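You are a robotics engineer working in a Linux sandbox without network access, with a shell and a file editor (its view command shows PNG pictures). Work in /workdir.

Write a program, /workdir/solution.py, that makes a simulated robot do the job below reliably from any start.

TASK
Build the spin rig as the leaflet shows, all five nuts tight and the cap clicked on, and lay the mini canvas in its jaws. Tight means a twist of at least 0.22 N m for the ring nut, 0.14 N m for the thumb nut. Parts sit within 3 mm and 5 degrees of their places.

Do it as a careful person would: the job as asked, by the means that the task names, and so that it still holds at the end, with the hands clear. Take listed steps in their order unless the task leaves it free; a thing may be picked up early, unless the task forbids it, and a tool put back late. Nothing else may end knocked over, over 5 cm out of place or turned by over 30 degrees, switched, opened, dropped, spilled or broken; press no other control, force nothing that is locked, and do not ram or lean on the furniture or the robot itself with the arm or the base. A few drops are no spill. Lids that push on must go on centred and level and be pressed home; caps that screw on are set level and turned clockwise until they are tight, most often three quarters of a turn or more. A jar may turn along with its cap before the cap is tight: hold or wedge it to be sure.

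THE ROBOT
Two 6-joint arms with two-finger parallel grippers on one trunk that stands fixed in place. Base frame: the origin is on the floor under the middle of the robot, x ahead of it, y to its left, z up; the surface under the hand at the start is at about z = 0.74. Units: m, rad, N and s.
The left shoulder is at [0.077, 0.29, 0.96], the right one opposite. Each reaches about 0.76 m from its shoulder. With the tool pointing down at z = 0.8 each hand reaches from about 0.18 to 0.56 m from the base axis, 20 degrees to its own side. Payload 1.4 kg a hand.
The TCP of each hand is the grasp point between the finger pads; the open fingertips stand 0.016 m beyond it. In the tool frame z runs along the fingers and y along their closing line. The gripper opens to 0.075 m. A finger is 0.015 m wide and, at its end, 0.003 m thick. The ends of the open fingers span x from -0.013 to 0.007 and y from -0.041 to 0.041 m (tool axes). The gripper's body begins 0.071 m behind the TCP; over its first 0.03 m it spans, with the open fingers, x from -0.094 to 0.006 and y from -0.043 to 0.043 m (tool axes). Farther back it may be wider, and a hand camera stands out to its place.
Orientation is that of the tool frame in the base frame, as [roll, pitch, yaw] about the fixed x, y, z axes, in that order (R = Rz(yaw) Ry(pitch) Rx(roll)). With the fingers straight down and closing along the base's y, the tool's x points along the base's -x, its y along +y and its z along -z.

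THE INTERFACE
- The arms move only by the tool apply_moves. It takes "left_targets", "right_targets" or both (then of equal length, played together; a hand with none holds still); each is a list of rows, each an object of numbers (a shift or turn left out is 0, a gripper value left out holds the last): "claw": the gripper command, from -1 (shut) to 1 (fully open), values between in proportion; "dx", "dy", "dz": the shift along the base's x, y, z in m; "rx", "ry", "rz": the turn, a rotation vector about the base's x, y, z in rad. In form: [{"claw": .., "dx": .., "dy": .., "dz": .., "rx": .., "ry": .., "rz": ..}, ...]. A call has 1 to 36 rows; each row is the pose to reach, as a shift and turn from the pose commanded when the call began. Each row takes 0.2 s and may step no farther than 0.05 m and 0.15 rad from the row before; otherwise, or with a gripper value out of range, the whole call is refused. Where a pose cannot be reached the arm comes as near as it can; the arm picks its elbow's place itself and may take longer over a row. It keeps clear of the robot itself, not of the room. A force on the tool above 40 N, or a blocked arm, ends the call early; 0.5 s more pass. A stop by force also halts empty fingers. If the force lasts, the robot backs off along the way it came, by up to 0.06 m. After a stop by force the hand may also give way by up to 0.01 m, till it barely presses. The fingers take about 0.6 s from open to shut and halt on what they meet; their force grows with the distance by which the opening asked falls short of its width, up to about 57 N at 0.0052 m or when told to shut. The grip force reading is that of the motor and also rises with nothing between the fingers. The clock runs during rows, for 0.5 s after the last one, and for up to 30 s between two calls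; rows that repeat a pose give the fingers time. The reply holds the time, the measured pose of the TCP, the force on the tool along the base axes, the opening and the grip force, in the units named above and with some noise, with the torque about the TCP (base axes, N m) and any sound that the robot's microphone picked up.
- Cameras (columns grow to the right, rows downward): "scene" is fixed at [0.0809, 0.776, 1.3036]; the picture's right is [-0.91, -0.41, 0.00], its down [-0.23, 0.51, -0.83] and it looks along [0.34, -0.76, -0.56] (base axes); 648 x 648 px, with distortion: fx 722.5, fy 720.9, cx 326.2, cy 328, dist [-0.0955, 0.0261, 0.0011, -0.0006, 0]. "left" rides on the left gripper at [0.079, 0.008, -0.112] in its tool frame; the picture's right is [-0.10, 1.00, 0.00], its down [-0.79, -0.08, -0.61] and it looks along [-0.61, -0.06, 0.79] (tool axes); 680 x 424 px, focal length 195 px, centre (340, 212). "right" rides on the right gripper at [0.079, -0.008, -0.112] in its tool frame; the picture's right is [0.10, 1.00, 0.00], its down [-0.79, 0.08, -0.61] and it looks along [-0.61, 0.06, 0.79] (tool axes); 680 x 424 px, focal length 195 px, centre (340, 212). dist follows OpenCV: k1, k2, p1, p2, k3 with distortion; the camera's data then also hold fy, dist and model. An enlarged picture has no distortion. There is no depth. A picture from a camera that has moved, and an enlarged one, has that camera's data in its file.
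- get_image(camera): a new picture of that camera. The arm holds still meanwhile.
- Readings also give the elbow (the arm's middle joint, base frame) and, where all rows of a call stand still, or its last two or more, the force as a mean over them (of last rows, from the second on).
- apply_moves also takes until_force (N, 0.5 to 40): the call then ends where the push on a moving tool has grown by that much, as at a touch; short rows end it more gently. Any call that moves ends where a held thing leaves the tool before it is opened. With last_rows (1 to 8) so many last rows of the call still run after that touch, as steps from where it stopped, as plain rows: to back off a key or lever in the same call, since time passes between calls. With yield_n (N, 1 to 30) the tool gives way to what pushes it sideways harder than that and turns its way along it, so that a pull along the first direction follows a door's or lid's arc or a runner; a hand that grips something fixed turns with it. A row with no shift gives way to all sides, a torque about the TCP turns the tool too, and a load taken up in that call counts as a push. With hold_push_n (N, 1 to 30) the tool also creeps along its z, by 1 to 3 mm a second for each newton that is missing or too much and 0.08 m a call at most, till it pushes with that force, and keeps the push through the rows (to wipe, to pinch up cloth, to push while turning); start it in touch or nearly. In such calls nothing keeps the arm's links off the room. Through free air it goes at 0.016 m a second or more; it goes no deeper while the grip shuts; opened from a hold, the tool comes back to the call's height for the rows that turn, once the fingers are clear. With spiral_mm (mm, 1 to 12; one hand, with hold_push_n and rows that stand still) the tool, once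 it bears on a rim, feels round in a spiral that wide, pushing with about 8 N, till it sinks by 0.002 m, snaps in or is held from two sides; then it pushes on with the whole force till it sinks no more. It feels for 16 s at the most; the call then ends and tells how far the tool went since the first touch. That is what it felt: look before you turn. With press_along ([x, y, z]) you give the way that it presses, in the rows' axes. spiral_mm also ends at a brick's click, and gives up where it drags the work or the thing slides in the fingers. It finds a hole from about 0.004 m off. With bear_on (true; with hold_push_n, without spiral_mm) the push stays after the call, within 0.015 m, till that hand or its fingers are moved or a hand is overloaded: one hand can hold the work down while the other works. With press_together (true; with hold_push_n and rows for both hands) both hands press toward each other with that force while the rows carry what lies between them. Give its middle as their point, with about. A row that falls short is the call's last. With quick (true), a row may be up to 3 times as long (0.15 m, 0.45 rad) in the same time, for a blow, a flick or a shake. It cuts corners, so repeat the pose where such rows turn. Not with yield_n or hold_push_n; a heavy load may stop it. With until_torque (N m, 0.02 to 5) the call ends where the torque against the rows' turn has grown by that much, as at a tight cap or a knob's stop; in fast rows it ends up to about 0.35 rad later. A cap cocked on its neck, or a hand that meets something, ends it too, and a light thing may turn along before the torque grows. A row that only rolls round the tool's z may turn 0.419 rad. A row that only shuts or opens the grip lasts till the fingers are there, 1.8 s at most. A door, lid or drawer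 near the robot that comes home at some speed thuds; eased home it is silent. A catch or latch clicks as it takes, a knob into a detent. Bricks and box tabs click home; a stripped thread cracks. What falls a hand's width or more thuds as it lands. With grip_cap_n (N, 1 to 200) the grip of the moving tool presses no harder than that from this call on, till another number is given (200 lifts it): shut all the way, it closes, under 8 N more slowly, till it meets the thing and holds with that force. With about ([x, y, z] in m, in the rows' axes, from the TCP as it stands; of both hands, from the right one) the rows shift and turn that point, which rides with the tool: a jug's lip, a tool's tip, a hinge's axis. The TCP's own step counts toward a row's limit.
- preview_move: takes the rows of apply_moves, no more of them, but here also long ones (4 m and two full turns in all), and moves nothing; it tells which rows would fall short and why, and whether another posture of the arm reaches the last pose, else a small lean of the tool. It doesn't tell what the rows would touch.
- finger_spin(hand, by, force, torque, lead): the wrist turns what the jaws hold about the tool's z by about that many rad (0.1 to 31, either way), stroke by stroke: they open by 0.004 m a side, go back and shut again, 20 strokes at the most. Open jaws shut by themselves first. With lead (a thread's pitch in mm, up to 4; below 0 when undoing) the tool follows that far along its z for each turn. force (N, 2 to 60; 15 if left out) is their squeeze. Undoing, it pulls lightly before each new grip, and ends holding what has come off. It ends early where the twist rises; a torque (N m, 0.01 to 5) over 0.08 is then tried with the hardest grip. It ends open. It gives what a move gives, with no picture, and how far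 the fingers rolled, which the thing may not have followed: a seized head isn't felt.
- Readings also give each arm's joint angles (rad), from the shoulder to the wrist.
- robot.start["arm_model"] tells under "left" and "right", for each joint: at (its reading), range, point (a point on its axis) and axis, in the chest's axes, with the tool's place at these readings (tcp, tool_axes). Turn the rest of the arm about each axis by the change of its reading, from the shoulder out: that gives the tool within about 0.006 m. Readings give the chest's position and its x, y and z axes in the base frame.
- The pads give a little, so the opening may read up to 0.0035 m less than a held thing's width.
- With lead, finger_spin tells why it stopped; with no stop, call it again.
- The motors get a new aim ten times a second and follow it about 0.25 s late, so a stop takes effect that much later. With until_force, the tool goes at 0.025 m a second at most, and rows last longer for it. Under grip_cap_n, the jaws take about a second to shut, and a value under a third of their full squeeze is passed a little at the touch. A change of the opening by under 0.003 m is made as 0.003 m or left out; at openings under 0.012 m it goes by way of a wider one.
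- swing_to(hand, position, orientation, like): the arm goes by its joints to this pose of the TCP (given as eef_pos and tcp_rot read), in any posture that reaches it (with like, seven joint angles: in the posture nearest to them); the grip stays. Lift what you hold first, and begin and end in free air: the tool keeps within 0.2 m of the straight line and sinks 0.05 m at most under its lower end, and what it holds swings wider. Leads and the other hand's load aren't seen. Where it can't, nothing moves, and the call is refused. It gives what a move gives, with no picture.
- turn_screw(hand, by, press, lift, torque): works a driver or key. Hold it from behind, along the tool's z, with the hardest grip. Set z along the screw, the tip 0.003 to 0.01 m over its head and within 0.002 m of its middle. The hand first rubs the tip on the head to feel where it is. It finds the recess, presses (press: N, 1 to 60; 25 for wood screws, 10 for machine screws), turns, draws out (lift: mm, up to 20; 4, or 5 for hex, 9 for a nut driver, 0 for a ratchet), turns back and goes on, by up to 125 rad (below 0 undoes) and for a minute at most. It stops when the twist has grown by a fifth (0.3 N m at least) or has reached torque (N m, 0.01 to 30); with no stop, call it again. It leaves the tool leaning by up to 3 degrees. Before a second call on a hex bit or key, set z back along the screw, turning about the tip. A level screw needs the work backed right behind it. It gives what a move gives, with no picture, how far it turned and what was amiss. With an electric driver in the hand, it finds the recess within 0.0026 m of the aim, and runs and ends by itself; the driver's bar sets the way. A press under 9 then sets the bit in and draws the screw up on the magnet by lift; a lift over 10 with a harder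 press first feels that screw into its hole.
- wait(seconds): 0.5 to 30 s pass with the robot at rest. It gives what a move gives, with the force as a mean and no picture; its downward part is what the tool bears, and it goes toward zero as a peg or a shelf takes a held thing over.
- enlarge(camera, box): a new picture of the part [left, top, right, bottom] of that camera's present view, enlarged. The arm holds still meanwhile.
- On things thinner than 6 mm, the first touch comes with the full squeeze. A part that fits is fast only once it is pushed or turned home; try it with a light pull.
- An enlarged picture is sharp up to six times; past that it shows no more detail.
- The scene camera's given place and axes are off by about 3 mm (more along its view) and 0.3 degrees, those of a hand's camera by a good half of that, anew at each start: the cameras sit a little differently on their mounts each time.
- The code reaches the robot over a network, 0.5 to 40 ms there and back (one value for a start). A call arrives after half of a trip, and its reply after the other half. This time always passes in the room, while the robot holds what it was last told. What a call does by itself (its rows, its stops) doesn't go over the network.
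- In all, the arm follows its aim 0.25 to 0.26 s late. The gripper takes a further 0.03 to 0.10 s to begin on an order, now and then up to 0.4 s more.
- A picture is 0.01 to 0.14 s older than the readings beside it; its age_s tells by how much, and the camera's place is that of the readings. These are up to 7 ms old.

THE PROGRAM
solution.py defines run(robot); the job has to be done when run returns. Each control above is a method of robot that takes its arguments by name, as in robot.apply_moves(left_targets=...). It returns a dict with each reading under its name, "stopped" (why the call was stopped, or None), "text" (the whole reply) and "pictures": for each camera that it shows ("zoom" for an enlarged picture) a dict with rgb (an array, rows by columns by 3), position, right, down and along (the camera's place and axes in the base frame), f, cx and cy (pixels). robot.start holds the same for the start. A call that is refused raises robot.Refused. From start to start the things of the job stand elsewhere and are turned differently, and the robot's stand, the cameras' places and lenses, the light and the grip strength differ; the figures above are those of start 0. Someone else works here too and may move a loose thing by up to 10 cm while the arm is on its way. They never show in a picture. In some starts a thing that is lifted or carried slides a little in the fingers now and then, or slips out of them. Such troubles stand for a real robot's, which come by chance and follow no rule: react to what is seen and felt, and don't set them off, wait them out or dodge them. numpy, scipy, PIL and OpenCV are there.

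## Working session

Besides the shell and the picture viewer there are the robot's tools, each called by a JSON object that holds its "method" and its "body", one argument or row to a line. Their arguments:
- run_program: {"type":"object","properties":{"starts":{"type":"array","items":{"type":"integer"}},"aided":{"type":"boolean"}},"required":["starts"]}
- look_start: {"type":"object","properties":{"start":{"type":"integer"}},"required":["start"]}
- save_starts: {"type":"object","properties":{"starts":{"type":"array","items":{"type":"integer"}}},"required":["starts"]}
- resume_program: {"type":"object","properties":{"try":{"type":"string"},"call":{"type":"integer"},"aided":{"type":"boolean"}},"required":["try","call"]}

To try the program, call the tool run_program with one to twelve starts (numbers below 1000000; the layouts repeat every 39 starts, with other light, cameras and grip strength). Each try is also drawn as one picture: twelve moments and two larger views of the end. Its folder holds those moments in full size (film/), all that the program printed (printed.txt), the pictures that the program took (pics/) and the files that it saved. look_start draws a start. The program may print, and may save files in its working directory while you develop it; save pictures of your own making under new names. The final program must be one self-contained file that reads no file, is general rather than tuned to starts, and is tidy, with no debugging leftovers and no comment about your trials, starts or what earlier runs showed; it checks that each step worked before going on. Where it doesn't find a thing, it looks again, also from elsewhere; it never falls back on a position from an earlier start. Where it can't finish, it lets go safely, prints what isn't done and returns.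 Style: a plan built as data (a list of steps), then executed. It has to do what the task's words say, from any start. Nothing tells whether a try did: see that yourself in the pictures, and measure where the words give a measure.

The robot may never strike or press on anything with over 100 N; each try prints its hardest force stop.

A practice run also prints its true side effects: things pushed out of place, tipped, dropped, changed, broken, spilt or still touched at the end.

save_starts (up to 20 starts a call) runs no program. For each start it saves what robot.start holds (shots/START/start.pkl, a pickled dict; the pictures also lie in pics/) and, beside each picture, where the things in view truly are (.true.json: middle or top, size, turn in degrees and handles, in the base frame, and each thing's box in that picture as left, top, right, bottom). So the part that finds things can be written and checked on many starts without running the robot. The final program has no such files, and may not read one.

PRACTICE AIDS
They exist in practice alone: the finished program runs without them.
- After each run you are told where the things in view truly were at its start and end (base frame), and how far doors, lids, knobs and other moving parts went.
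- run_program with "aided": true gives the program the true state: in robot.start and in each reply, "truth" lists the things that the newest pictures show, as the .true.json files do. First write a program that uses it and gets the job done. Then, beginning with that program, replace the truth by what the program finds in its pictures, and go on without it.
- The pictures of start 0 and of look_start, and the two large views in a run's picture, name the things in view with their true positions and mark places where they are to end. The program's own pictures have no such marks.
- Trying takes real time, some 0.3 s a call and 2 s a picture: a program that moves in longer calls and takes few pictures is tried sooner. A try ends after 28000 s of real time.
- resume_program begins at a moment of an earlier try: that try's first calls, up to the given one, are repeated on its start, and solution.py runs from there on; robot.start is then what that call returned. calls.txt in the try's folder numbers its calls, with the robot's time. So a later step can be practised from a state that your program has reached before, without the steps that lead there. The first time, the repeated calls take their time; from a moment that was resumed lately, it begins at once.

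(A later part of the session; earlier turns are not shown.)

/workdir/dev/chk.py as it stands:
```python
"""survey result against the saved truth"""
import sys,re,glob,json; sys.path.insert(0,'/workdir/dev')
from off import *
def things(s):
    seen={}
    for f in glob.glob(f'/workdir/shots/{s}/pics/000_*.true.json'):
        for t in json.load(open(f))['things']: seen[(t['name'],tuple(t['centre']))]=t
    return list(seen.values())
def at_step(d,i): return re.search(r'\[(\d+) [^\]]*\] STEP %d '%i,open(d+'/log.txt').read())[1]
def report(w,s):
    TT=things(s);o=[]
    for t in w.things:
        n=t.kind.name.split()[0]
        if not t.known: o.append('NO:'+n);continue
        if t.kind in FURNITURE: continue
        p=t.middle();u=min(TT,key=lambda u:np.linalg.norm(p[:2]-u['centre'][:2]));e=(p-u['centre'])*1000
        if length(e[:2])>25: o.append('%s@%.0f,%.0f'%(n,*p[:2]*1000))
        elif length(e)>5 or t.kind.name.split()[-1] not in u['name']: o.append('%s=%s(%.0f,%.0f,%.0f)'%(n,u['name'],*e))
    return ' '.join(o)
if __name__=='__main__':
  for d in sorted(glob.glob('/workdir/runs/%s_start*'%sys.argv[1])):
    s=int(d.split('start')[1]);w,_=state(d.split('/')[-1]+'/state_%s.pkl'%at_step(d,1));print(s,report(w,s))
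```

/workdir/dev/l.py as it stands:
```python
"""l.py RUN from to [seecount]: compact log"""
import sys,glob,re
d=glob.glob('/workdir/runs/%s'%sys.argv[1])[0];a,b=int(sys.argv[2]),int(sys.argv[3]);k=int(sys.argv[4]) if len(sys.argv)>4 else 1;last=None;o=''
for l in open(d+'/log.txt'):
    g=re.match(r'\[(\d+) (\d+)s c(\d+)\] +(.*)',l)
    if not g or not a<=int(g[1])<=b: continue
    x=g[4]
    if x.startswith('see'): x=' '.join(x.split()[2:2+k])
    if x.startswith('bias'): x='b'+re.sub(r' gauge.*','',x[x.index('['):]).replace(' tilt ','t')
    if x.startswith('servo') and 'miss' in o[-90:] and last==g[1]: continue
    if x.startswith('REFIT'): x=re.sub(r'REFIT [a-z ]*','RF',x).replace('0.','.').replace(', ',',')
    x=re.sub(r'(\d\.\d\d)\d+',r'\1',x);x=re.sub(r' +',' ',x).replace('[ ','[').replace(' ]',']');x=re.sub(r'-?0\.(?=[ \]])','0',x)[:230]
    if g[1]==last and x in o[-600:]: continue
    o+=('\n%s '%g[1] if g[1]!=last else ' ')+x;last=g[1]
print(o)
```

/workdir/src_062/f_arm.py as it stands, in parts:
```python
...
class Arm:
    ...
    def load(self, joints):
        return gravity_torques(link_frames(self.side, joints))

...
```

View /workdir/runs/062_start57/film.png

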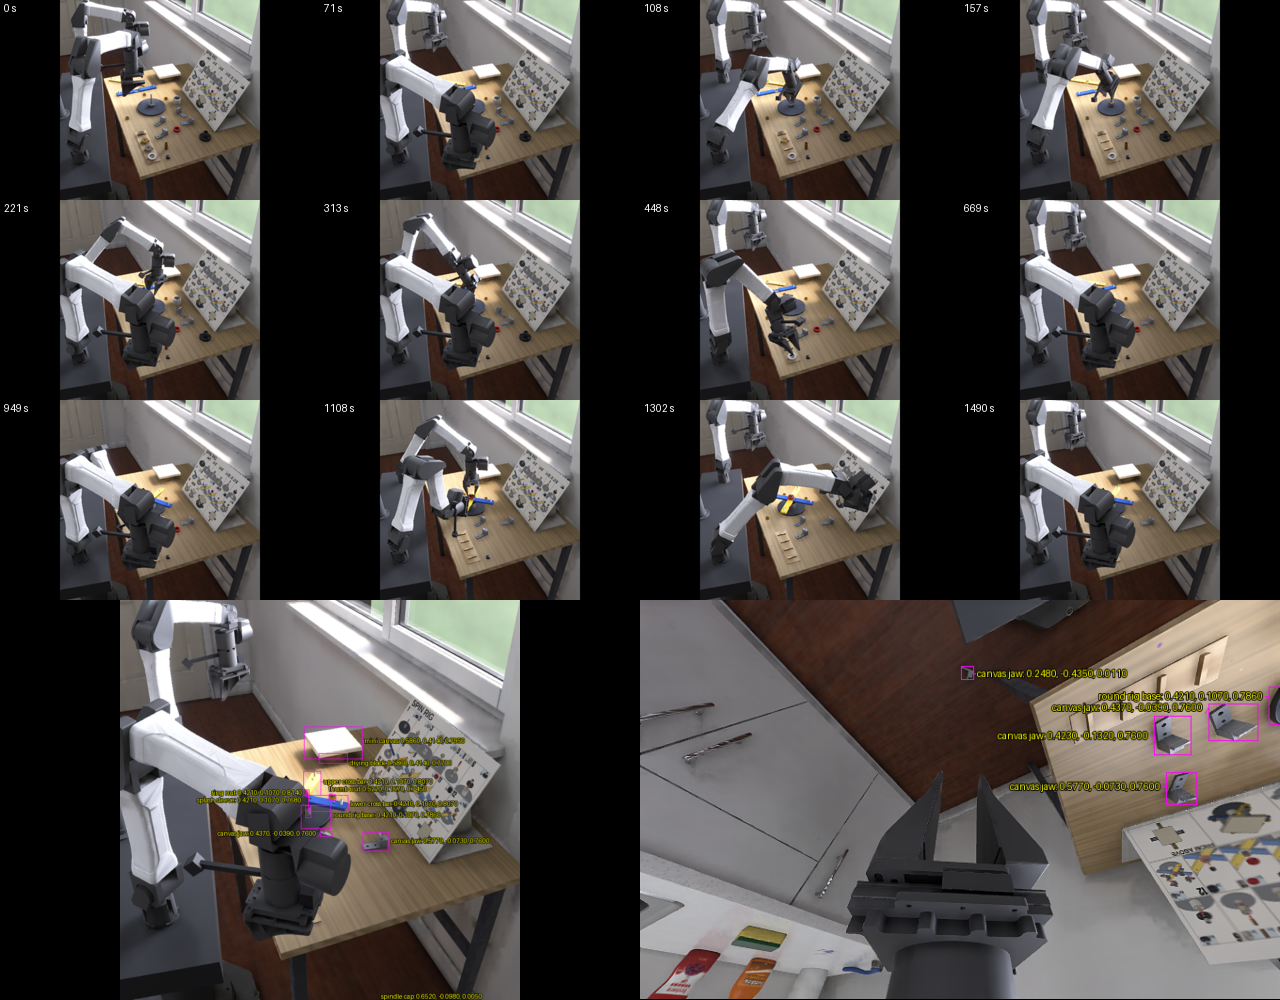

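```bash
cd /workdir; for f in runs/062_*/log.txt runs/059_*/log.txt; do awk '/ felt /{p=1} /STEP 14/{p=0} p&&/ felt | swept | dabbed |pressed|TROUBLE/{ if($4=="pressed"){last=$5} else printf "%s ", $4} END{print "F=" last}' $f; done; python - <<'E'
import pickle,numpy as np
L=pickle.load(open('/workdir/out/layouts.pkl','rb'))
print(type(L), list(L)[:3]); k=list(L)[0]; print(type(L[k]), L[k][:2] if isinstance(L[k],list) else list(L[k])[:5])
E
cat dev/dry.py | head -60
```

```text
felt swept F=12
felt swept swept F=16
felt swept F=16
felt swept F=12
F=
felt swept TROUBLE felt swept TROUBLE TROUBLE TROUBLE TROUBLE TROUBLE TROUBLE TROUBLE F=32
felt swept F=12
felt swept F=12
felt swept swept F=16
felt swept swept swept swept swept F=12
felt swept F=16
felt swept F=12
felt swept F=12
F=
felt swept F=16
F=
F=
felt swept F=16
felt swept swept F=16
felt swept F=12
felt swept swept F=16
felt F=16
felt swept F=16
felt swept swept F=16
<class 'dict'> [8, 1, 5]
<class 'list'> [('canvas', array([[ 2.03275882e-01, -9.79120681e-01, -1.26773753e-03,
         6.01563184e-01],
       [ 9.79121092e-01,  2.03276811e-01, -6.51889759e-04,
         4.48848511e-01],
       [ 8.95980388e-04, -1.10875509e-03,  9.99998984e-01,
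         7.87007919e-01],
       [ 0.00000000e+00,  0.00000000e+00,  0.00000000e+00,
         1.00000000e+00]])), ('base', array([[ 9.99998801e-01,  1.38671115e-07,  1.54852871e-03,
         4.04720860e-01],
       [-1.75384214e-07,  1.00000000e+00,  2.37082392e-05,
         1.03484655e-01],
       [-1.54852871e-03, -2.37084823e-05,  9.99998801e-01,
         7.40031913e-01],
       [ 0.00000000e+00,  0.00000000e+00,  0.00000000e+00,
         1.00000000e+00]]))]
"""dry run of the planner with ideal motion and sight: dry.py LAYOUT..."""
import sys,json,glob,time,os; sys.path.insert(0,'/workdir/dev')
from chk import *
import pickle
NAMES={'round rig base':BASE,'bearing washer':WASHER,'ball cage':CAGE,'splash sleeve':SLEEVE,'bronze bush':BUSH,'rig hub':HUB,'lower cross bar':LOWER_BAR,'upper cross bar':UPPER_BAR,'wide clamp washer':WIDE_WASHER,'canvas jaw':JAW,'mini canvas':CANVAS,'ring nut':RING_NUT}
class Rob:
    class Refused(Exception): pass
    start=pickle.load(open('/workdir/shots/0/start.pkl','rb'));n=0
S={'t':0,'pics':0,'hits':[],'w':None}
def follow(a,path,rest=2,free=True,bend=None,**k):
    w=S['w'];path=np.asarray(path);S['t']+=0.2*(len(path)+rest)+.5;who=[sys._getframe(i).f_code.co_name for i in (1,2,3)]
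    lee=a.leeway(path).min()
    if lee<0: S['hits'].append('%s LIMIT %.2f %s'%(S['i'],lee,who[1]))
    if 'travel' not in who and who[:2]!=['roll','turn_rotor']:
        near=[t for t in w.things if t.known and t.shape.distance(carry(inverse(t.frame())@a.frame(),[(0,0,PAD_POINT)]))[0]<.002]
        r=hand_room(a,path[::2],a.opening,obstacles(w,a,near)+arm_solids(w,a.partner)).min()
        if r<-0.0019: S['hits'].append('%s hit %.0f %s %s'%(S['i'],r*1000,who[1],{why(w,a,a.tool_at(q),a.opening,obstacles(w,a,near)+arm_solids(w,a.partner)) for q in path[::2]}))
    q=a.in_range(path[-1],0);a.take_stance(q-a.twist(q),np.zeros(6),a.opening);return True
def fingers(a,**k):
    S['t']+=1.3;a.take_stance(a.motors,a.last_way,a.grasp.width-.001 if a.claw==-1 else (a.claw+1)/2*.075)
def picture(a,box=None): S['pics']+=1;return a.lens
m.Arm.torque=m.Arm.force=np.zeros(3)
def stroke2(arm,nut,angle,step):
    roll(arm,nut.frame(),-angle);return height_over_seat(nut,step)<step.pitch*angle/2/np.pi
m.Arm.follow=follow;m.Arm.work_fingers=fingers;m.Arm.picture=picture;m.wring=stroke2
m.World.sight=lambda w,arm,views,bodies,*a,**k:Sighting(None,None,None,None,dict.fromkeys(bodies,1.),dict.fromkeys(bodies,100))
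m.World.believe=lambda w,s,*a,**k:list(s.support);m.in_sight=lambda w,a,v,things,most:things[:most]
m.scan_rotor=lambda w,a:None;m.Mating.press=lambda s:True;m.Mating.feel_height=lambda s:None
def layout(s):
    w=World(Rob());rng=np.random.default_rng(s)
    for a in w.arms: a.errors[OFFSET]=rng.normal(0,1,6)*[.008,.012,.015,.04,.04,.05];a.known=None
    L=pickle.load(open('/workdir/out/layouts.pkl','rb'))[s]
    for t,(name,fr) in zip(w.things,L):
        assert t.kind.name==name
        if fr is not None: t.found(fr)
    return w
def one(s,first=1,w=None):
    f=open('/workdir/out/dry/%d.txt'%s,'w',buffering=1);tr=[]
    def log(*a):
        print('[%.0fs c%.0f]'%(S['t'],time.process_time()-c0),*a,file=f)
        if a[0]=='TROUBLE': tr.append('%d %s'%(S['i'],a[1].split("'")[1]))
        if a[0].startswith(('set down','turn rotor')): marks.append('%s%d'%(a[0][0],S['i']))
    m.LOG=log;m.CHECKPOINT=lambda *a:None;m.TRACE=hooks.tb;m.print=lambda *a:None;m.ATTEMPTS=4;c0=time.process_time();marks=[]
    S.update(t=0,pics=0,hits=[],i=0);w=S['w']=w or layout(s);res='OK'
    try:
        for a in w.arms: park(w,a)
        for i,step in list(enumerate(PLAN+[STAND_BACK]))[first:]:
            S['i']=i;log('STEP',i,step);os.chdir('/workdir/out/dry');hooks.save(m,w,'%d'%s,i)
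            if not m.accomplish(w,step): res='FAILED %d %s'%(i,step);break
    except Exception: res='CRASH '+hooks.tb()
    return '%d %s %.0fs pics %d cpu %.0f %s | %s | %s'%(s,res,S['t'],S['pics'],time.process_time()-c0,' '.join(marks),'; '.join(dict.fromkeys(tr)),'; '.join(dict.fromkeys(S['hits']))[:200])
def saved(s): return hooks.restore(m,Rob(),'/workdir/out/dry/state_%d.pkl'%s)
def again(s):
    w,i=saved(s);return one(s,i,w)
if __name__=='__main__':
    from multiprocessing import Pool
    os.makedirs('/workdir/out/dry',exist_ok=True);ag=sys.argv[1]=='again'
    for l in Pool(2).imap(again if ag else one,[int(a) for a in sys.argv[1+ag:]]): print(l,flush=True)
```

```bash
cd /workdir; sed -n 1,118p src/j_move.py; grep -n -A8 "DIPS =" src/l_grasp.py; grep -n -B1 -A12 "def edge_gr\|def canvas_gr\|def dipped" src/l_grasp.py | head -60
```

```text
# ---------------------------------------------------------------- moving without touching anything

AMPLE = 0.04
FINGER_GAP = 0.006
STANDOFF = 0.05
PARK = {'left': hand_pose((0.24, 0.47, 0.98), 0.5), 'right': hand_pose((0.24, -0.47, 0.98), -0.5)}
TRUNK = [(PLATFORM, np.eye(4), 0.002), (PEDESTALS, np.eye(4), 0.0)]
Mover = namedtuple('Mover', 'shape frames spacing margin')


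def hand_movers(frames, tools, opening):
    """The solids of an arm in many postures, with how finely they are checked and how much room they want."""
    movers = [Mover(ARM_LINKS[link], frames[:, link], 0.025, 0.008) for link in (2, 3)]
    movers += [Mover(PALM, tools, 0.012, 0.003), Mover(CAMERA_STALK, tools, 0.012, 0.006)]
    for sign in FINGERS:
        fingers = tools @ pose((0, sign * opening / 2, 0))
        movers += [Mover(FINGERS[sign], fingers, 0.004, 0.0), Mover(FINGER_ROOTS[sign], fingers, 0.012, 0.003)]
    return movers


def arm_solids(world, arm):
    return [(shape, frame, 0.012) for shape, frame in world.robot_solids(arm) + [(CAMERA_STALK, arm.frame())]]


def obstacles(world, arm, but=()):
    """All that this arm must keep clear of, but for the things named, what it holds, and an idle arm, which can make way."""
    solids = [(thing.shape, thing.frame(), 0.008 if thing.kind is STAND else 0.0) for thing in world.things
              if thing.known and thing not in but and not thing.rides_on(arm)]
    return solids + TRUNK + world.spared + (arm_solids(world, arm.partner) if arm.partner.grasp else [])


def room(movers, solids, floor=True, caution=1.0):
    """For each posture the least room, beyond this share of the margins, between the movers and the solids or the table."""
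    least = np.full(len(movers[0].frames), AMPLE)
    middles = np.array([carry(frame, shape.ball[0]) for shape, frame, _ in solids])
    radii = np.array([shape.ball[1] + margin for shape, _, margin in solids])
    for shape, frames, spacing, margin in movers:
        points, (middle, radius), margin = shape.skin(spacing), shape.ball, caution * margin
        if floor:
            least = np.minimum(least, (frames[:, 2, :3] @ points.T).min(axis=1) + frames[:, 2, 3] - TABLE_Z - margin)
        centres = frames[:, :3, :3] @ middle + frames[:, :3, 3]
        apart = np.linalg.norm(centres[:, None] - middles, axis=2) - radii - radius - margin
        for index in np.flatnonzero((apart < least[:, None]).any(axis=0)):
            solid, frame, extra = solids[index]
            back, extra = inverse(frame), caution * extra
            near = (solid.distance(carry(back, centres)) - radius - margin - extra < least) & (least > -0.02)
            if near.any():
                local = back @ frames[near]
                spots = points @ local[:, :3, :3].transpose(0, 2, 1) + local[:, None, :3, 3]
                close = np.linalg.norm(spots - solid.ball[0], axis=2) < solid.ball[1] + AMPLE
                distances = np.full(close.shape, np.inf)
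                distances[close] = solid.distance(spots[close])
                least[near] = np.minimum(least[near], distances.min(axis=1) - margin - extra)
    return least


def hand_room(arm, joints, opening, solids):
    """The room that an arm has in many postures. The robot shuns its trunk by the motors' angles, so these count too."""
    read = link_frames(arm.side, joints - arm.twist(joints))
    return np.minimum(room(hand_movers(link_frames(arm.side, joints), arm.tool_at(joints), opening), solids, True, arm.caution),
                      room(hand_movers(read, read[:, 6], opening), TRUNK, False))


def room_on_way(world, arm, joints):
    solids = obstacles(world, arm) + arm_solids(world, arm.partner)
    least = hand_room(arm, joints, arm.opening, solids)
    if arm.held:
        least = np.minimum(least, room([Mover(arm.held.shape, arm.tool_at(joints) @ arm.held.local, 0.006, 0.0)], solids))
    return least


def finger_room(world, arm):
    return room([Mover(finger.shape, finger.frame()[None], 0.004, 0.0) for finger in arm.fingers.values()], obstacles(world, arm))[0]


def stride(arm, start, end):
    """How many full rows lie between two postures."""
    tools = tool_frame(arm.side, np.linspace(start, end, 5))
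    steps = np.array([gap(b, a) for a, b in zip(tools, tools[1:])])
    return 4 * max(np.linalg.norm(steps[:, :3], axis=1).max() / ROW_SHIFT, np.linalg.norm(steps[:, 3:], axis=1).max() / ROW_TURN)


def eased(count):
    """Shares of a way in count steps that start and end gently."""
    even = np.linspace(0, 1, count + 1)[1:]
    return 0.5 * even + 0.25 * (1 - np.cos(np.pi * even))


def route(world, arm, goal):
    """Postures between which the arm can go straight, by its joints, from where it is to goal."""
    ends = np.array([arm.joints(), goal])
    rooms, tools = room_on_way(world, arm, ends), arm.tool_at(ends)
    wanted = np.minimum(0.015, rooms - 0.2 * np.abs(rooms) - 0.001)
    for attempt in range(0 if rooms[0] > -0.002 else 4, 200):
        vias = []
        if attempt:
            level = max(tools[:, 2, 3]) + world.rng.uniform(0, min(0.02 * attempt, 0.16))
            asides = world.rng.normal(0, 0.0004 * attempt * (attempt % 2), (2, 3)) * (1, 1, 0)
            vias = np.array([arm.joints_for(shifted(tool, aside + (level - tool[2, 3]) * UP)) for tool, aside in zip(tools, asides)])
            wander = world.rng.normal(0, max(attempt - 12, 0) * 0.005, 6)
            vias = list(arm.in_range([vias[0], vias.mean(axis=0) + wander, vias[1]] if attempt > 12 else vias))
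        corners = [ends[0]] + vias + [goal]
        way = np.vstack([np.linspace(a, b, int(3 * stride(arm, a, b)) + 2) for a, b in zip(corners, corners[1:])])
        from_ends = np.linalg.norm(arm.tool_at(way)[:, None, :3, 3] - tools[:, :3, 3], axis=2)
        rise = np.interp(attempt, (30, 150), (0.2, 0.03))
        if (room_on_way(world, arm, way) >= np.minimum((wanted + rise * from_ends).min(axis=1), 0.015)).all():
            return corners
    raise NoRoom('no free way for the %s arm' % arm.side)


def checked(arm, done):
    """Raises Trouble unless a move ran to its end with its load still in the fingers."""
    if arm.held and arm.opening < arm.grasp.width - 0.005:
        thing, arm.held, arm.grasp = arm.held, None, None
        thing.lose()
        raise Dropped('the %s slipped out of the fingers' % thing.kind.name)
    if not done:
        raise Trouble('the %s arm was stopped on its way' % arm.side)
6:DIPS = np.array([0, 4, 8, 12, 17]) * DEG
7-Choice = namedtuple('Choice', 'cost arm grasp index', defaults=[0])
8-
9-
10-class Grasp(namedtuple('Grasp', 'tool width force cost dip', defaults=[0.0])):
11-    """The pose of the tool on a part. Fingers that cannot come in level dip against it, and tilt it by as much when they shut."""
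12-
13-    @property
14-    def hover(self):
36-
37:def dipped(tool, dip):
38-    """A tool that lies about level, with its fingers turned downward by dip."""
39-    return nudged(tool, np.r_[0, 0, 0, dip * unit(np.cross(UP, tool[:3, 2]))])
40-
41-
42-def corner_grips():
43-    """Grasps of the canvas by the faces of its frame at a corner; those of one dip stand together."""
44-    return [Grasp(dipped(hand_pose((-0.0635, -0.0635, 0.008), heading * DEG, np.pi / 2) @ upright(0, 0, 0, flip * DEG), dip),
45-                  0.016, 25, 4 * dip + abs(heading - 45) / 200, dip)
46-            for dip in DIPS for heading in range(-15, 106, 15) for flip in (-90, 90)]
47-
48-
49-GRASPS = {
```

```bash
cd /workdir; python dev/l.py 062_start69 1307 1420 1 | cut -c1-190 | head -48
```

```text
1307 jaw:0.96/196:9.4 TIGHT 6.24 0.20 STEP 22 lay in (canvas) direct 2.35 29.99 turn rotor 30 right 0.38
1312 bar:0.94/142:1.0
1315 bar:0.97/207:0.7 servo [0.3 0.8 1.3] tilt 0.4
1317 bar:0.98/182:0.2 servo [-0.5 0.6 1.7] tilt 0.4
1318 shut 29.5 of 30.0
1322 bar:0.98/249:0.9 direct 1.60 0.0 approach canvas left cost 1.61 34
1326 canvas:0.91/75:3.2
1327 canvas:0.86/93:0.2
1330 canvas:0.68/88:1.0 RF[.68,1.0] [8.2 -.7 -. . -.1 -2.6] servo [14.1 0.5 -2.] tilt 2.6
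1332 canvas:1.00/88:0.7 servo [0.3 -0.5 -0.3] tilt 0.5
1334 canvas:0.99/86:1.4 servo [-0.2 -0.2 -1.2] tilt 0.4
1335 shut 15.8 of 16.0
1337 canvas:0.96/137:1.0 in hand [0.7 3.6 -1.7 -4.3 0.7 0.1] lay cost 0.38 0.0
1340 bar:0.93/157:1.4
1341 canvas:1.00/108:1.6 miss [-1.3 1.3 22. 0.2 0.2 -1.4] b[4. -4.3 0.4]t0
1343 canvas:1.00/110:0.4 miss [-1.3 0.1 12.7 0.1 0.2 -0.6] b[4. -4.2 1.1]t1
1345 canvas:1.00/110:0.2 miss [-1.4 0.3 13.4 -0.5 0.1 -0.8] b[4.8 -4. 1.]t0
1347 canvas:1.00/110:0.1 miss [-0.4 -0.4 14. 0.7 -0.8 0.5] b[4.9 -3.8 0.6]t1
1348 sank 7.4 [0 -0.2 9.5 0.1 0.7 0.1]
1349 canvas:0.99/74:0.2 miss [0.6 -0.8 10.2 0.3 1.2 0.1] b[4.6 -3.8 0.8]t1
1350 swept [-1.9 -0.1 7.4 0.4 1.3 0.1]
1351 sank 7.4 [-0.3 -0.2 8.8 0.2 0.5 -0.1]
1352 canvas:0.92/71:0.4 miss [-0.5 -0.5 9. 0.8 1.7 -1.8] b[5.1 -3.6 0.7]t1
1353 sank -2.0 [-1. -1.5 5.7 -0.1 2.2 -0.6]
1354 canvas:0.71/35:0.5 RF[.71,.95] [.5 -.1 3. .4 -.4 -.9] miss [-1. -4.4 6. -0.5 3.8 -1.5] b[4.4 -7.2 -0.5]t2
1355 swept [0.2 -0.7 9.3 0.1 0.9 -0.2]
1356 sank -2.0 [2.1 1.2 9.1 -0.1 0.4 0.1]
1357 canvas:0.86/76:0.4 miss [2.3 -0.6 8.6 0.9 -0.1 -2.8] b[5.4 -8.2 -1.6]t1
1358 dabbed [1.1 -1.3 10.5 -0.3 1.1 -0.2]
1359 sank -2.0 [1.7 -0.5 11.3 -0.4 0.5 -0.1]
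1360 canvas:0.90/84:0.7 miss [0.8 0.8 12. -0.2 -0.8 -2.1] b[5.8 -7.8 0.6]t2
1361 dabbed [-0.6 1. 12.4 -0.2 -0.4 -0.3]
1362 sank -2.0 [0.7 -0.1 12.8 -0.3 -0.4 -0.1]
1363 canvas:0.92/91:0.8 miss [1.9 0.7 12.3 -0.2 -0.4 0.6] b[6.8 -7. 0.9]t2
1364 swept [-0.6 0.5 12.1 0.1 0.7 0]
1366 canvas:0.87/95:0.6 miss [-0.2 2. 13.8 -1. -0.9 -0.3] b[7.2 -6.6 1.3]t1
1368 canvas:0.93/112:0.4 miss [0 0.5 14.8 -0.1 -0.3 0.5] b[7.6 -6.4 1.3]t0
1369 sank -2.0 [1.4 0 12. -0.2 0.3 -0.1]
1370 canvas:0.96/92:0.4 miss [2.1 -1.2 11.9 0.2 -0.2 -0.4] b[7.8 -5.9 0.6]t1
1371 dabbed [3.2 -0.7 12.3 -0.3 -0.2 0.4]
1372 sank -2.0 [2.7 -0.3 11.5 -0.2 -0.1 0.3]
1373 canvas:0.96/93:0.3 miss [2.8 -0.5 11.9 0.6 -0.1 0.6] b[8.4 -6. 1.5]t1
1374 dabbed [-0.8 1.4 12.7 -0.2 -0.2 -0.2]
1375 sank -2.0 [0.6 0.4 12.4 -0.3 -0.4 -0.1]
1376 canvas:0.95/95:0.3 miss [0.7 1. 12.4 -0.1 -0.4 0.3] b[8.5 -6.7 1.]t2
1377 swept [-0.1 -0.8 10.7 0.2 -0.7 -0.2]
1378 sank -2.0 [0.3 -1.3 10.4 0 0.2 0]
```

```bash
cd /workdir; grep -h "TROUBLE" runs/062_start77/log.txt runs/062_start53/log.txt | cut -c1-150; c=$(grep -h "did not get round" runs/062_start77/log.txt | head -1 | sed 's/^\[\([0-9]*\).*/\1/'); python dev/l.py 062_start77 $((c-16)) $((c+1)) 2 | cut -c1-200;  python dev/l.py 062_start53 1052 1066 1 | cut -c1-170
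```

```text
[970 1383s c177] TROUBLE EXC Trouble('the fingers did not get round the thumb nut') @ screw_on:27 tighten:136 roll_back:117 close_in:144
[1135 1570s c197] TROUBLE EXC Trouble('the fingers did not get round the thumb nut') @ screw_on:27 tighten:136 roll_back:117 close_in:144
[1425 1942s c231] TROUBLE EXC Trouble('the fingers did not get round the thumb nut') @ screw_on:27 tighten:136 roll_back:117 close_in:144
[288 408s c100] TROUBLE EXC Trouble('the lower bar has turned in the fingers') @ slip_on:17 sink:133 pass_below:117 obs2:67 observe:66
[1065 1461s c191] TROUBLE EXC Trouble('the thumb nut has gone down beside its seat') @ screw_on:25 slip_on:17 sink:133 pass_below:117 obs2:67 observe:

954 shut 18.7 of 19.6
955 stroke 179 of 210 Tz 0.19 0.10 h 0.5 total 2279
957 bar:0.97/179:1.8 jaw:0.80/250:7.9
959 bar:0.94/227:0.8 base:0.95/86:1.1 servo [7.5 9.9 0.7] tilt 6.0
961 bar:0.93/239:0.9 base:0.97/86:1.0 servo [6.7 5.7 -0.1] tilt 4.2
963 bar:0.95/240:0.5 base:0.89/87:0.4 servo [6.9 5.3 0.1] tilt 4.4
965 bar:0.95/248:0.7 base:0.90/87:1.0 servo [5.7 3.2 0] tilt 2.8
967 bar:0.96/243:0.6 base:0.91/85:0.4 servo [5.9 3.1 0.1] tilt 3.5
969 bar:0.95/241:0.9 base:0.93/86:0.9 servo [6.4 3.2 0.1] tilt 4.0
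970 TROUBLE EXC Trouble('the fingers did not get round the thumb nut') @ screw_on:27 tighten:136 roll_back:117 close_in:144
971 spin 0 4.69 0.0

1052 bar:0.94/145:1.6
1053 nut:0.91/70:0.2 miss [-2.8 -3.4 26.6 0.1 -0.5 -0.3] b[16.2 3.9 18.]t0
1055 nut:0.94/48:0.1 miss [-0.6 0.5 8.8 -0.5 -0.3 0.5] b[18.8 7.6 0.3]t0
1057 nut:0.88/59:0.0 miss [-0.5 1.4 16.2 0.5 -0.3 0.2] b[19.2 8. 7.5]t0
1059 nut:0.96/55:0.1 miss [-0.3 -0.3 14.4 0.4 0.2 -0.2] b[19.2 6.6 5.9]t0
1060 sank 6.9 [0.6 -1. 10.3 -0.1 -0.4 -0.1]
1061 nut:0.93/55:0.1 miss [0 -1. 12.5 0.2 -0.9 0.1] b[19. 5.8 3.]t1
1062 swept [-2.2 0.5 10.4 0.5 0.4 0]
1063 sank 6.9 [0.9 -0.1 9.1 -0.3 -0.1 0]
1064 nut:0.97/37:0.1 RIG? 0 0.53
1065 nut:0.97/36:0.1 miss [11.4 -12.7 6.8 -1.6 1.3 -8.3] TROUBLE EXC Trouble('the thumb nut has gone down beside its seat') @ screw_on:25 slip_on:17 sink:133 pass_below:1
```

```bash
cd /workdir; cat src/f_arm.py | sed -n 1,224p
```

```text
# ---------------------------------------------------------------- one arm

OFFSET, SAG, PLAY, WOBBLE = (slice(6 * i, 6 * i + 6) for i in range(4))
FOOT_SHIFT, TOOL_SHIFT = slice(24, 27), slice(27, 30)
WOBBLE_SIGMA = np.array([1.5, 2.0, 2.0, 3.0, 3.0, 3.0]) * 1e-3
ARM_SIGMA = np.r_[0.015, 0.02, 0.025, 0.05, 0.05, 0.06, 0, 0.002, 0.004, 0.015, 0.015, 0, [0.0012] * 6,
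                  WOBBLE_SIGMA, [2 * MM] * 3, [2 * MM] * 3]
HALF_PLAY = 0.002
LAG_TERMS = np.array([[0, 0, 5.8, 0], [-1.5, -0.3, 3.5, 2], [-2, 0, 5.5, 1.9], [0, -3, 10, 4], [0, -22, 6.7, 32], [0, 0, 10.5, 0]]) * 1e-3
LAG_SIGMA = np.array([[2, 0, 2, 0], [3, 0.4, 3, 0.4], [3, 0.7, 3, 0.6], [3, 8, 3, 8], [2, 10, 2, 10], [2, 0, 3, 0]]) * 1e-3
LAG_SCATTER = np.array([2.5, 4.5, 6.5, 5, 3, 3.5]) * 1e-3
STILL = 0.0012
STIFFNESS = np.array([80.0, 80.0, 80.0, 10.0, 10.0, 10.0])
ROW_SHIFT, ROW_TURN, MOST_ROWS = 0.047, 0.14, 36
ROW_KEYS = ('dx', 'dy', 'dz', 'rx', 'ry', 'rz')


def steps_from(start, aims):
    """Poses as shifts and turns from start. A turn goes on growing past half a circle."""
    last = np.zeros(3)
    for aim in aims:
        step = gap(aim, start)
        if length(step[3:] - last) > np.pi:
            step[3:] -= 2 * np.pi * unit(step[3:])
        last = step[3:]
        yield step


class Friction:
    """Learns how far each motor trails its aim, by the way it runs and the load it bears."""

    def __init__(self):
        self.terms, self.cov = LAG_TERMS.copy(), np.array([np.diag(sigma ** 2) for sigma in LAG_SIGMA])

    @staticmethod
    def causes(load, way):
        return np.stack(np.broadcast_arrays(1.0, load, way, way * np.abs(load)), axis=-1)

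    def lag(self, load, way):
        return np.sum(self.causes(load, way) * self.terms, axis=-1)

    def learn(self, load, way, lag, moved):
        surprise = np.clip(lag - self.lag(load, way), -2.5 * LAG_SCATTER, 2.5 * LAG_SCATTER)
        for joint in np.flatnonzero(moved | (way * surprise > LAG_SCATTER)):
            causes, cov = self.causes(load, way)[joint], self.cov[joint] + np.diag([0.0005, 0, 0.0005, 0]) ** 2
            gain = cov @ causes / (causes @ cov @ causes + LAG_SCATTER[joint] ** 2)
            self.terms[joint] += gain * surprise[joint]
            self.cov[joint] = cov - np.outer(gain, causes @ cov)


class Arm:
    """Moves one arm, knows how its links stand against the readings, and makes up for friction and play."""

    def __init__(self, robot, side, belief):
        self.robot, self.side, self.belief = robot, side, belief
        self.errors = np.zeros(len(ARM_SIGMA))
        self.errors[PLAY] = HALF_PLAY * np.array([1, 0.3, 0.3, 1, 1, 1])
        self.friction = Friction()
        self.last_way = np.zeros(6)
        self.motors = self.motors_in(robot.start)
        self.command, self.adrift, self.claw, self.partner = None, False, 1.0, None
        self.grasp, self.held, self.heard, self.caution = None, None, '', 1.0
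        belief.enrol(self, ARM_SIGMA)
        self.fingers = {sign: Body(belief, FINGERS[sign], self, np.eye(4), np.zeros(6)) for sign in FINGERS}
        self.read(robot.start)
        picture = robot.start['pictures'][side]
        axes = Rotation.from_matrix(np.column_stack([picture['right'], picture['down'], picture['along']]))
        mount = inverse(tool_frame(side, self.motors)) @ pose(picture['position'], axes.as_matrix())
        self.camera = Body(belief, None, self, mount, doubts(2, 2, 0.2, 0.2))
        self.lens = View.of(picture)

    def motors_in(self, reply):
        rotation = Rotation.from_euler('xyz', reply[self.side + '_tcp_rot']).as_matrix()
        return solve_joints(self.side, pose(reply[self.side + '_eef_pos'], rotation))

    def read(self, reply):
        motors = self.motors_in(reply)
        travel = motors - self.motors
        self.take_stance(motors, np.clip(self.last_way + travel * (np.abs(travel) > 0.0006) / HALF_PLAY, -1, 1),
                         reply[self.side + '_opening'])
        self.force, self.torque = np.array(reply[self.side + '_ft_force']), np.array(reply[self.side + '_torque'])
        self.clock = reply['time_s']

    def stance(self):
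        return self.motors, self.last_way, self.opening

    def take_stance(self, motors, last_way, opening):
        """Notes where the motors stand; the farther they have gone, the less is known of the links' wobble."""
        keep = np.exp(-np.abs(motors - self.motors).max() / 0.8)
        self.errors[WOBBLE] *= keep
        self.belief.fade(self.slot[WOBBLE], keep, np.sqrt((1 - keep ** 2) * WOBBLE_SIGMA ** 2 + 0.0005 ** 2))
        self.motors, self.last_way, self.opening, self.known = motors, last_way, opening, None
        for sign, finger in self.fingers.items():
            finger.local = pose((0, sign * opening / 2, 0))

    def in_range(self, joints, margin=0.04):
        return np.clip(joints, JOINT_LOW + self.errors[OFFSET] + margin, JOINT_HIGH + self.errors[OFFSET] - margin)

    def load(self, joints):
        return gravity_torques(link_frames(self.side, joints))

    def twist(self, joints):
        """How far the links stand from the motors' angles, play aside."""
        return self.errors[OFFSET] + self.errors[WOBBLE] + self.errors[SAG] * self.load(joints)

    def joints(self):
        if self.known is None:
            joints = self.motors + self.twist(self.motors) - self.errors[PLAY] * self.last_way
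            self.known = joints, self.tool_at(joints)
        return self.known[0].copy()

    def frame(self):
        self.joints()
        return self.known[1]

    def tool_at(self, joints):
        return pose(self.errors[FOOT_SHIFT]) @ tool_frame(self.side, joints) @ pose(self.errors[TOOL_SHIFT])

    def joints_for(self, tool):
        return solve_joints(self.side, pose(-self.errors[FOOT_SHIFT]) @ tool @ pose(-self.errors[TOOL_SHIFT]))

    def leeway(self, joints):
        """How far the nearest motor is from the end of its range."""
        motors = joints - self.errors[OFFSET]
        return np.minimum(motors - JOINT_LOW, JOINT_HIGH - motors).min(axis=-1)

    def slopes(self, point):
        frames = link_frames(self.side, self.joints())
        axes = np.array([frames[i, :3, axis] for i, axis in enumerate(JOINT_AXES)])
        by_joint = np.vstack([np.cross(axes, point - frames[:6, :3, 3]).T, axes.T])
        slopes = np.zeros((6, len(self.belief.cov)))
        slopes[:, self.slot] = np.hstack([by_joint, by_joint * gravity_torques(frames), -by_joint * self.last_way, by_joint,
                                          np.eye(6, 3), np.vstack([frames[6, :3, :3], np.zeros((3, 3))])])
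        return slopes

    def correct(self, change):
        self.errors, self.known = self.errors + change, None

    def call(self, name, **arguments):
        """Any control of the robot that leaves this arm's commanded pose unknown."""
        self.command = None
        reply = getattr(self.robot, name)(**arguments)
        self.read(reply)
        self.heard += str(reply.get('heard', ''))
        return reply

    def anchor(self):
        """Makes the pose in which the arm stands its commanded pose. Close to the trunk the robot may refuse, and it is only roughly so."""
        aim = tool_frame(self.side, np.clip(self.motors + self.friction.lag(self.load(self.motors), 0), JOINT_LOW + 0.004, JOINT_HIGH - 0.004))
        self.adrift = True
        with suppress(self.robot.Refused):
            self.call('swing_to', hand=self.side, position=aim[:3, 3].tolist(),
                      orientation=Rotation.from_matrix(aim[:3, :3]).as_euler('xyz').tolist())
            self.adrift = False
        self.command = aim

    def send(self, aims, **options):
        """Commands these tool poses, one a row. Tells whether all rows ran."""
        aims = list(aims)
        while aims:
            steps = itertools.takewhile(lambda step: length(step[3:]) < 4, steps_from(self.command, aims[:MOST_ROWS]))
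            rows = [dict(zip(ROW_KEYS, step.tolist()), claw=self.claw) for step in steps]
            reply = self.call('apply_moves', **{self.side + '_targets': rows}, **options)
            if reply['stopped'] or 'out of reach' in reply['text']:
                self.partner.command = None
                return False
            self.command, aims = aims[len(rows) - 1], aims[len(rows):]
        return True

    def bend_for(self, force, point):
        """How far the motors must be aimed beyond their places to push with this force at a point."""
        frames = link_frames(self.side, self.joints())
        return np.array([np.cross(frames[i, :3, axis], point - frames[i, :3, 3]) @ force for i, axis in enumerate(JOINT_AXES)]) / STIFFNESS

    def follow(self, path, rest=2, free=True, bend=np.zeros(6), **options):
        """Takes the links through these joint angles, one a row. Tells whether all rows ran."""
        if self.command is None or self.adrift:
            self.anchor()
        lean = np.atleast_2d(bend)[-1]
        at, way, before, places, ways = self.joints(), np.sign(lean) * (np.abs(lean) > STILL), self.motors, [], []
        for joints in path:
            moving = np.abs(joints - at) > STILL
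            way = np.where(moving, np.sign(joints - at), way)
            at = np.where(moving | (way * (joints - at) > 0), joints, at)
            places.append(at)
            ways.append(way)
        places, ways, aims = np.array(places), np.array(ways), [solve_joints(self.side, self.command)]
        motors = places - self.twist(places) + self.errors[PLAY] * np.where(ways == 0, self.last_way, ways)
        for aim in np.clip(motors + bend + self.friction.lag(self.load(places), ways), JOINT_LOW + 0.004, JOINT_HIGH - 0.004):
            aims += list(self.rows_between(aims[-1], aim, 3 if options.get('quick') else 1))
        done = self.send(tool_frame(self.side, np.array(aims[1:] + aims[-1:] * rest)), **options)
        if done and len(path) > 3:
            self.last_way = np.where(np.abs(path[-1] - path[-4]) > 0.02, way, self.last_way)
            self.known = None
        if done and free and rest:
            self.friction.learn(self.load(at), way, aims[-1] - self.motors, way * (self.motors - before) > 0.004)
        return done

    def rows_between(self, start, end, haste):
        """Joint angles from start to end in as few rows as the robot takes."""
        for count in itertools.count(1):
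            joints = np.linspace(start, end, count + 1)
            tools = tool_frame(self.side, joints)
            steps = [gap(b, a) for a, b in zip(tools, tools[1:])]
            if all(length(step[:3]) < haste * ROW_SHIFT and length(step[3:]) < haste * ROW_TURN for step in steps):
                return joints[1:]

    def open_to(self, opening):
        before, self.claw = self.claw, float(np.clip(2 * opening / FULL_OPENING - 1, -1, 1))
        if self.claw != before or abs(self.opening - opening) > 0.003:
            self.work_fingers()

    def shut(self, force):
        self.claw = -1.0
        self.work_fingers(grip_cap_n=force)

    def work_fingers(self, **options):
        if self.command is None:
            self.anchor()
        self.send([self.command], **options)

    def picture(self, box=None):
        reply = self.robot.get_image(camera=self.side) if box is None else self.robot.enlarge(camera=self.side, box=box)
        return View.of(next(iter(reply['pictures'].values())))
```

```bash
cd /workdir; cat dev/ed.py; cat dev/full.sh; cat dev/hooks.py | head -120; grep -n "^import\|^from" src/a_head.py; grep -n "WELL_SEEN" src/*.py | cut -c1-140
```

```text
"""tiny editing helper"""
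import re
class F:
    def __init__(s,n): s.p='/workdir/src/%s.py'%n if '/' not in n else '/workdir/'+n;s.s=open(s.p).read()
    def rep(s,a,b,n=1):
        assert s.s.count(a)>=1,(s.p,'missing',a[:60]);assert n!=1 or s.s.count(a)==1,(s.p,'many',a[:60]);s.s=s.s.replace(a,b);return s.save()
    def put(s,name,text):
        """replace def/class name (at any indent) by text"""
        g=list(re.finditer(r'^( *)(def|class) %s\b'%name,s.s,re.M));assert len(g)==1,(s.p,name,len(g));g=g[0]
        e=re.compile(r'\n+(?=^ {0,%d}\S)|\n*\Z'%len(g[1]),re.M).search(s.s,g.end())
        s.s=s.s[:g.start()]+text.strip('\n')+s.s[e.start():] if text else s.s[:g.start()]+s.s[e.end():];return s.save()
    def before(s,name,text):
        g=re.search(r'^( *)(@\w+.*\n *)?(def|class) %s\b'%name,s.s,re.M);s.s=s.s[:g.start()]+text.strip('\n')+('\n\n' if g[1] else '\n\n\n')+s.s[g.start():];return s.save()
    def save(s): open(s.p,'w').write(s.s);return s
#!/bin/bash
# usage: full.sh [last plan index]  -> dev solution that runs the plan from the start
cat > /workdir/solution.py <<EOT
import sys; sys.path.insert(0,'/workdir/dev')
import hooks
m=hooks.module()
def run(robot):
    R=hooks.install(m,robot);w=m.World(R)
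    try: m.execute(w,m.PLAN[:${1}])
    except Exception: m.LOG('CRASH',hooks.tb());m.CHECKPOINT(w)
    m.LOG('END')
EOT
"""development hooks: log + overlays + checkpoints"""
import os
os.environ['OMP_NUM_THREADS']=os.environ['OPENBLAS_NUM_THREADS']='1'
import sys,time,pickle,types,glob
import numpy as np,cv2
cv2.setNumThreads(1)
np.set_printoptions(suppress=True,linewidth=200,precision=1)
def module():
    m=types.ModuleType('sol');sys.modules['sol']=m
    for f in sorted(glob.glob('/workdir/src/*.py')): exec(compile(open(f).read(),f,'exec'),m.__dict__)
    return m
T0=time.time();CAP_S=[3*3600]
class TimeUp(Exception): pass
class Rob:
    """counts calls and logs odd replies"""
    def __init__(s,r,log,n=0): s.cost={};s.r,s.start,s.Refused,s.n,s.t,s.log,s.last=r,r.start,r.Refused,n,0,log,None
    def __getattr__(s,k):
        f=getattr(s.r,k)
        def g(**a):
            if time.time()-T0>CAP_S[0] or os.path.exists('/tmp/abort'): raise TimeUp()
            t0=time.time()
            try: rep=f(**a)
            except s.Refused as e: pickle.dump((k,a,str(e)),open('replies.pkl','ab'));raise
            pickle.dump((k,a,dict(rep,real=time.time()-t0,pictures={n:{x:v for x,v in p.items() if x!='rgb'} for n,p in rep.get('pictures',{}).items()})),open('replies.pkl','ab'))
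            s.n+=1;c=s.cost.setdefault(k,np.zeros(3));c+=(1,time.time()-t0,rep.get('time_s',s.t)-s.t);s.t=rep.get('time_s',s.t);s.last=rep
            if rep.get('stopped') or 'out of reach' in rep['text'] or 'heard' in rep or k in('finger_spin',) or 'hold_push_n' in a:
                s.log('  !',k,{x:v for x,v in a.items() if 'targets' not in x},' | '.join(l for l in rep['text'].splitlines() if not l.startswith(('left_','right_','chest','time_s','left joints','right joints')))[:600])
            return rep
        return g
def install(m,robot,n=0):
    f=open('log.txt','a',buffering=1);os.makedirs('ov',exist_ok=True)
    def log(*a): print('[%d %.0fs c%.0f]'%(R.n,R.t,time.process_time()),*a,file=f)
    pickle.dump(robot.start,open('start.pkl','wb'))
    R=Rob(robot,log,n);m.LOG=log;m.CHECKPOINT=lambda w,x=None:save(m,w,str(R.n),R.index if x is None else x);m.TRACE=tb;R.index=0
    os.system('cp -r /workdir/src .')
    acc=m.accomplish
    def acc2(w,step):
        log('STEP',R.index,step);m.CHECKPOINT(w);ok=acc(w,step);R.index+=1
        if not ok: log('FAILED',step)
        if step is m.STAND_BACK: log('COST',R.cost)
        return ok
    m.accomplish=acc2
    sight=m.World.sight
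    def sight2(w,arm,views,bodies,*a,**k):
        sg=sight(w,arm,views,bodies,*a,**k);nv=len(views);st=sg.fit.steps
        nm=lambda b:b.kind.name.split()[-1] if hasattr(b,'kind') else 'fing'
        if sys._getframe(1).f_code.co_name!='trial': log('  see',arm.side[0],' '.join('%s:%.2f/%d:%.1f'%(nm(b),sg.support[b],sg.count[b],1000*m.length(st[i*nv,:3])) for i,b in enumerate(bodies)))
        if sys._getframe(1).f_code.co_name=='trial': return sg
        ims=[];fr=[m.nudged(t.frame,s) for t,s in zip(sg.terms,st)]
        for j,v in enumerate(views):
            im=v.rgb[:,:,::-1].copy()
            for i in range(j,len(sg.terms),nv):
                t=sg.terms[i];oth=[(sg.terms[o].shape,fr[o],-.00015) for o in range(j,len(sg.terms),nv) if o!=i]
                for p in m.visible_edges(m.Term(v,t.shape,fr[i],t.blockers+oth),7)[1]: cv2.circle(im,tuple(np.round(p*16).astype(int)),12,(0,0,255) if sg.fit.support[i]>.5 else (255,0,255),-1,cv2.LINE_AA,4)
            ims.append(im)
        cv2.imwrite('ov/%04d.jpg'%R.n,np.hstack([cv2.resize(i,(round(i.shape[1]*424/i.shape[0]),424)) for i in ims]),[1,88])
        return sg
    m.World.sight=sight2
    follow=m.Arm.follow;lf=open('lags.txt','a',buffering=1)
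    def follow2(a,path,*x,**k):
        b=a.motors;done=follow(a,path,*x,**k)
        if done and k.get('free',True) and k.get('rest',2): print(a.side,len(path),*np.round(np.r_[a.motors,a.motors-b,m.solve_joints(a.side,a.command)-a.motors,path[-1]-path[max(-4,-len(path))],a.joints()-path[-1]],4),file=lf)
        return done
    m.Arm.follow=follow2
    obs=m.Mating.observe
    def obs2(mt):
        obs(mt);t=R.last.get('truth') or []
        if isinstance(t,dict): t=t['things']
        b=mt.world.one(m.BASE);tb=[x for x in t if x['name']=='round rig base']
        if tb: R.tb=np.array(tb[0]['centre'])
        if t and 'tb' in R.__dict__:
            p=mt.thing.middle()-b.middle()+R.tb;x=min(t,key=lambda x:np.linalg.norm(x['centre']-p));log('    bias',mt.thing.kind.name,(p-x['centre'])*1000,'tilt',x['tilt'],'gauge %.3f'%mt.world.gauges[mt.thing.shape].share)
    m.Mating.observe=obs2
    return R
class P(pickle.Pickler):
    def persistent_id(s,o): return s.ids.get(id(o))
class U(pickle.Unpickler):
    def persistent_load(s,k): return s.objs[k]
def shared(m,R):
    o={'robot':R}
    for k,v in m.__dict__.items():
        if isinstance(v,m.Kind): o[k]=v;o[k+'.shape']=v.shape
    for s in m.FINGERS: o['F%d'%s]=m.FINGERS[s]
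    return o
def save(m,w,tag,extra=None):
    R=w.robot;p=P(open('state_%s.pkl'%tag,'wb'));p.ids={id(v):k for k,v in shared(m,R).items()};p.dump((w,R.n,extra))
def restore(m,R,path):
    u=U(open(path,'rb'));u.objs=shared(m,R);w,n,extra=u.load();R.n=n;w.spared=[];w.gauges=getattr(w,'gauges',None) or {k.shape:m.Gauge(w.belief,k.shape) for k in m.KIT+m.FURNITURE};[setattr(a,'friction',m.Friction()) for a in w.arms if not hasattr(a,'friction')];[setattr(a,'caution',1.0) for a in w.arms];[setattr(t,'tight',False) for t in w.things if not hasattr(t,'tight')];w.arms[0].partner,w.arms[1].partner=w.arms[::-1];[t.__dict__.setdefault('balked',False) for t in w.things];return w,extra
def truth(R,*names):
    t=R.last.get('truth') or []
    if isinstance(t,dict): t=t['things']
    return 'TRUE '+'; '.join('%s %s yaw %s tilt %s'%(x['name'],np.round(np.array(x['centre'])*1000),x.get('yaw'),x.get('tilt')) for x in t if any(n in x['name'] for n in names))
def scene_zoom(R,point,name,half=22):
    p=R.start['pictures'].get('scene') or R.get_image(camera='scene')['pictures']['scene']
    d=np.array(point)-p['position'];z=d@p['along'];x,y=d@p['right']/z,d@p['down']/z;k=1-0.0955*(x*x+y*y);u,v=p['cx']+p['f']*x*k,p['cy']+p['f']*y*k
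    im=R.enlarge(camera='scene',box=[int(u-54),int(v-54),int(u+54),int(v+54)])['pictures']['zoom']['rgb'];c=im.shape[0]//2;h=half*6
    cv2.imwrite('ov/s_%s.jpg'%name,cv2.resize(im[c-h:c+h,c-h:c+h,::-1],(440,440),interpolation=cv2.INTER_CUBIC))
def tb():
    import traceback
    t,e,b=sys.exc_info();return 'EXC %r @ '%e+' '.join('%s:%d'%(f.name,f.lineno) for f in traceback.extract_tb(b)[1:])
def near(R,p,r=0.05):
    t=R.last.get('truth') or []
    if isinstance(t,dict): t=t['things']
    return 'TRUE '+'; '.join('%s %s y%d t%s'%(x['name'].split()[-1],np.round(np.array(x['centre'])*1000).astype(int),x.get('yaw'),x.get('tilt')) for x in t if np.linalg.norm(x['centre']-p)<r)
2:import itertools
3:from collections import namedtuple
4:from contextlib import contextmanager, suppress
5:from functools import cached_property, lru_cache
7:import cv2
8:import numpy as np
9:from scipy.linalg import block_diag
10:from scipy.optimize import linear_sum_assignment
11:from scipy.spatial import ConvexHull
12:from scipy.spatial.transform import Rotation
src/h_world.py:4:SEEN, WELL_SEEN = 0.5, 0.75
src/h_world.py:154:        return [thing for thing in things if sighting.count[thing] >= FEW_POINTS and sighting.support[thing] < WELL_SEEN]
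src/i_find.py:187:                if askew and 0.25 < support < WELL_SEEN:
src/n_mount.py:23:    if support > WELL_SEEN and (length(off[:2]) > 0.003 or off[2] > 0.003 or length(off[3:5]) > 4.5 * DEG):
src/n_mount.py:27:    if support < (0.25 if felt else WELL_SEEN):
```

```bash
cd /workdir; for f in runs/062_*/log.txt; do grep -h "bias canvas" $f | sed -n '1p' | cut -c1-110; done; grep -n -A22 "class Gauge" src/e_belief.py; grep -n -A3 "def doubt\b\|def doubt(\|def fade" src/e_belief.py
```

```text
[1329 1826s c234]     bias canvas [-3.5  3.   1.7] tilt 8 gauge 0.002
[1346 1878s c218]     bias canvas [-0.6  0.1  0.3] tilt 4 gauge 0.001
[1536 2056s c266]     bias canvas [ 7.5 -7.   0.5] tilt 7 gauge -0.006
[1375 1871s c220]     bias canvas [ 3.4 -2.4  0.8] tilt 1 gauge 0.002
[1341 1867s c216]     bias canvas [ 4.  -4.3  0.4] tilt 0 gauge 0.002
[1308 1808s c211]     bias canvas [-2.   1.3  0.3] tilt 2 gauge -0.000
[1573 2135s c270]     bias canvas [ 1.1 47.   6.8] tilt 17 gauge -0.000
[1477 2019s c238]     bias canvas [ 2.4 -2.6  1. ] tilt 4 gauge 0.001
72:class Gauge:
73-    """The share by which all things of one shape look farther off than they are, because their outline looks smaller."""
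74-
75-    def __init__(self, belief, shape):
76-        self.share = 0.0
77-        belief.enrol(self, [0.2 * MM / shape.ball[1]])
78-
79-    def correct(self, change):
80-        self.share += change[0]
20:    def fade(self, slot, keep, sigma):
21-        """Keeps this share of what is known of some numbers and adds fresh doubt."""
22-        self.cov[slot] *= keep
23-        self.cov[:, slot] *= keep
--
57:    def doubt(self, sigma):
58-        self.belief.fade(self.slot, 1, sigma)
59-
60-    def slopes(self, point):
```

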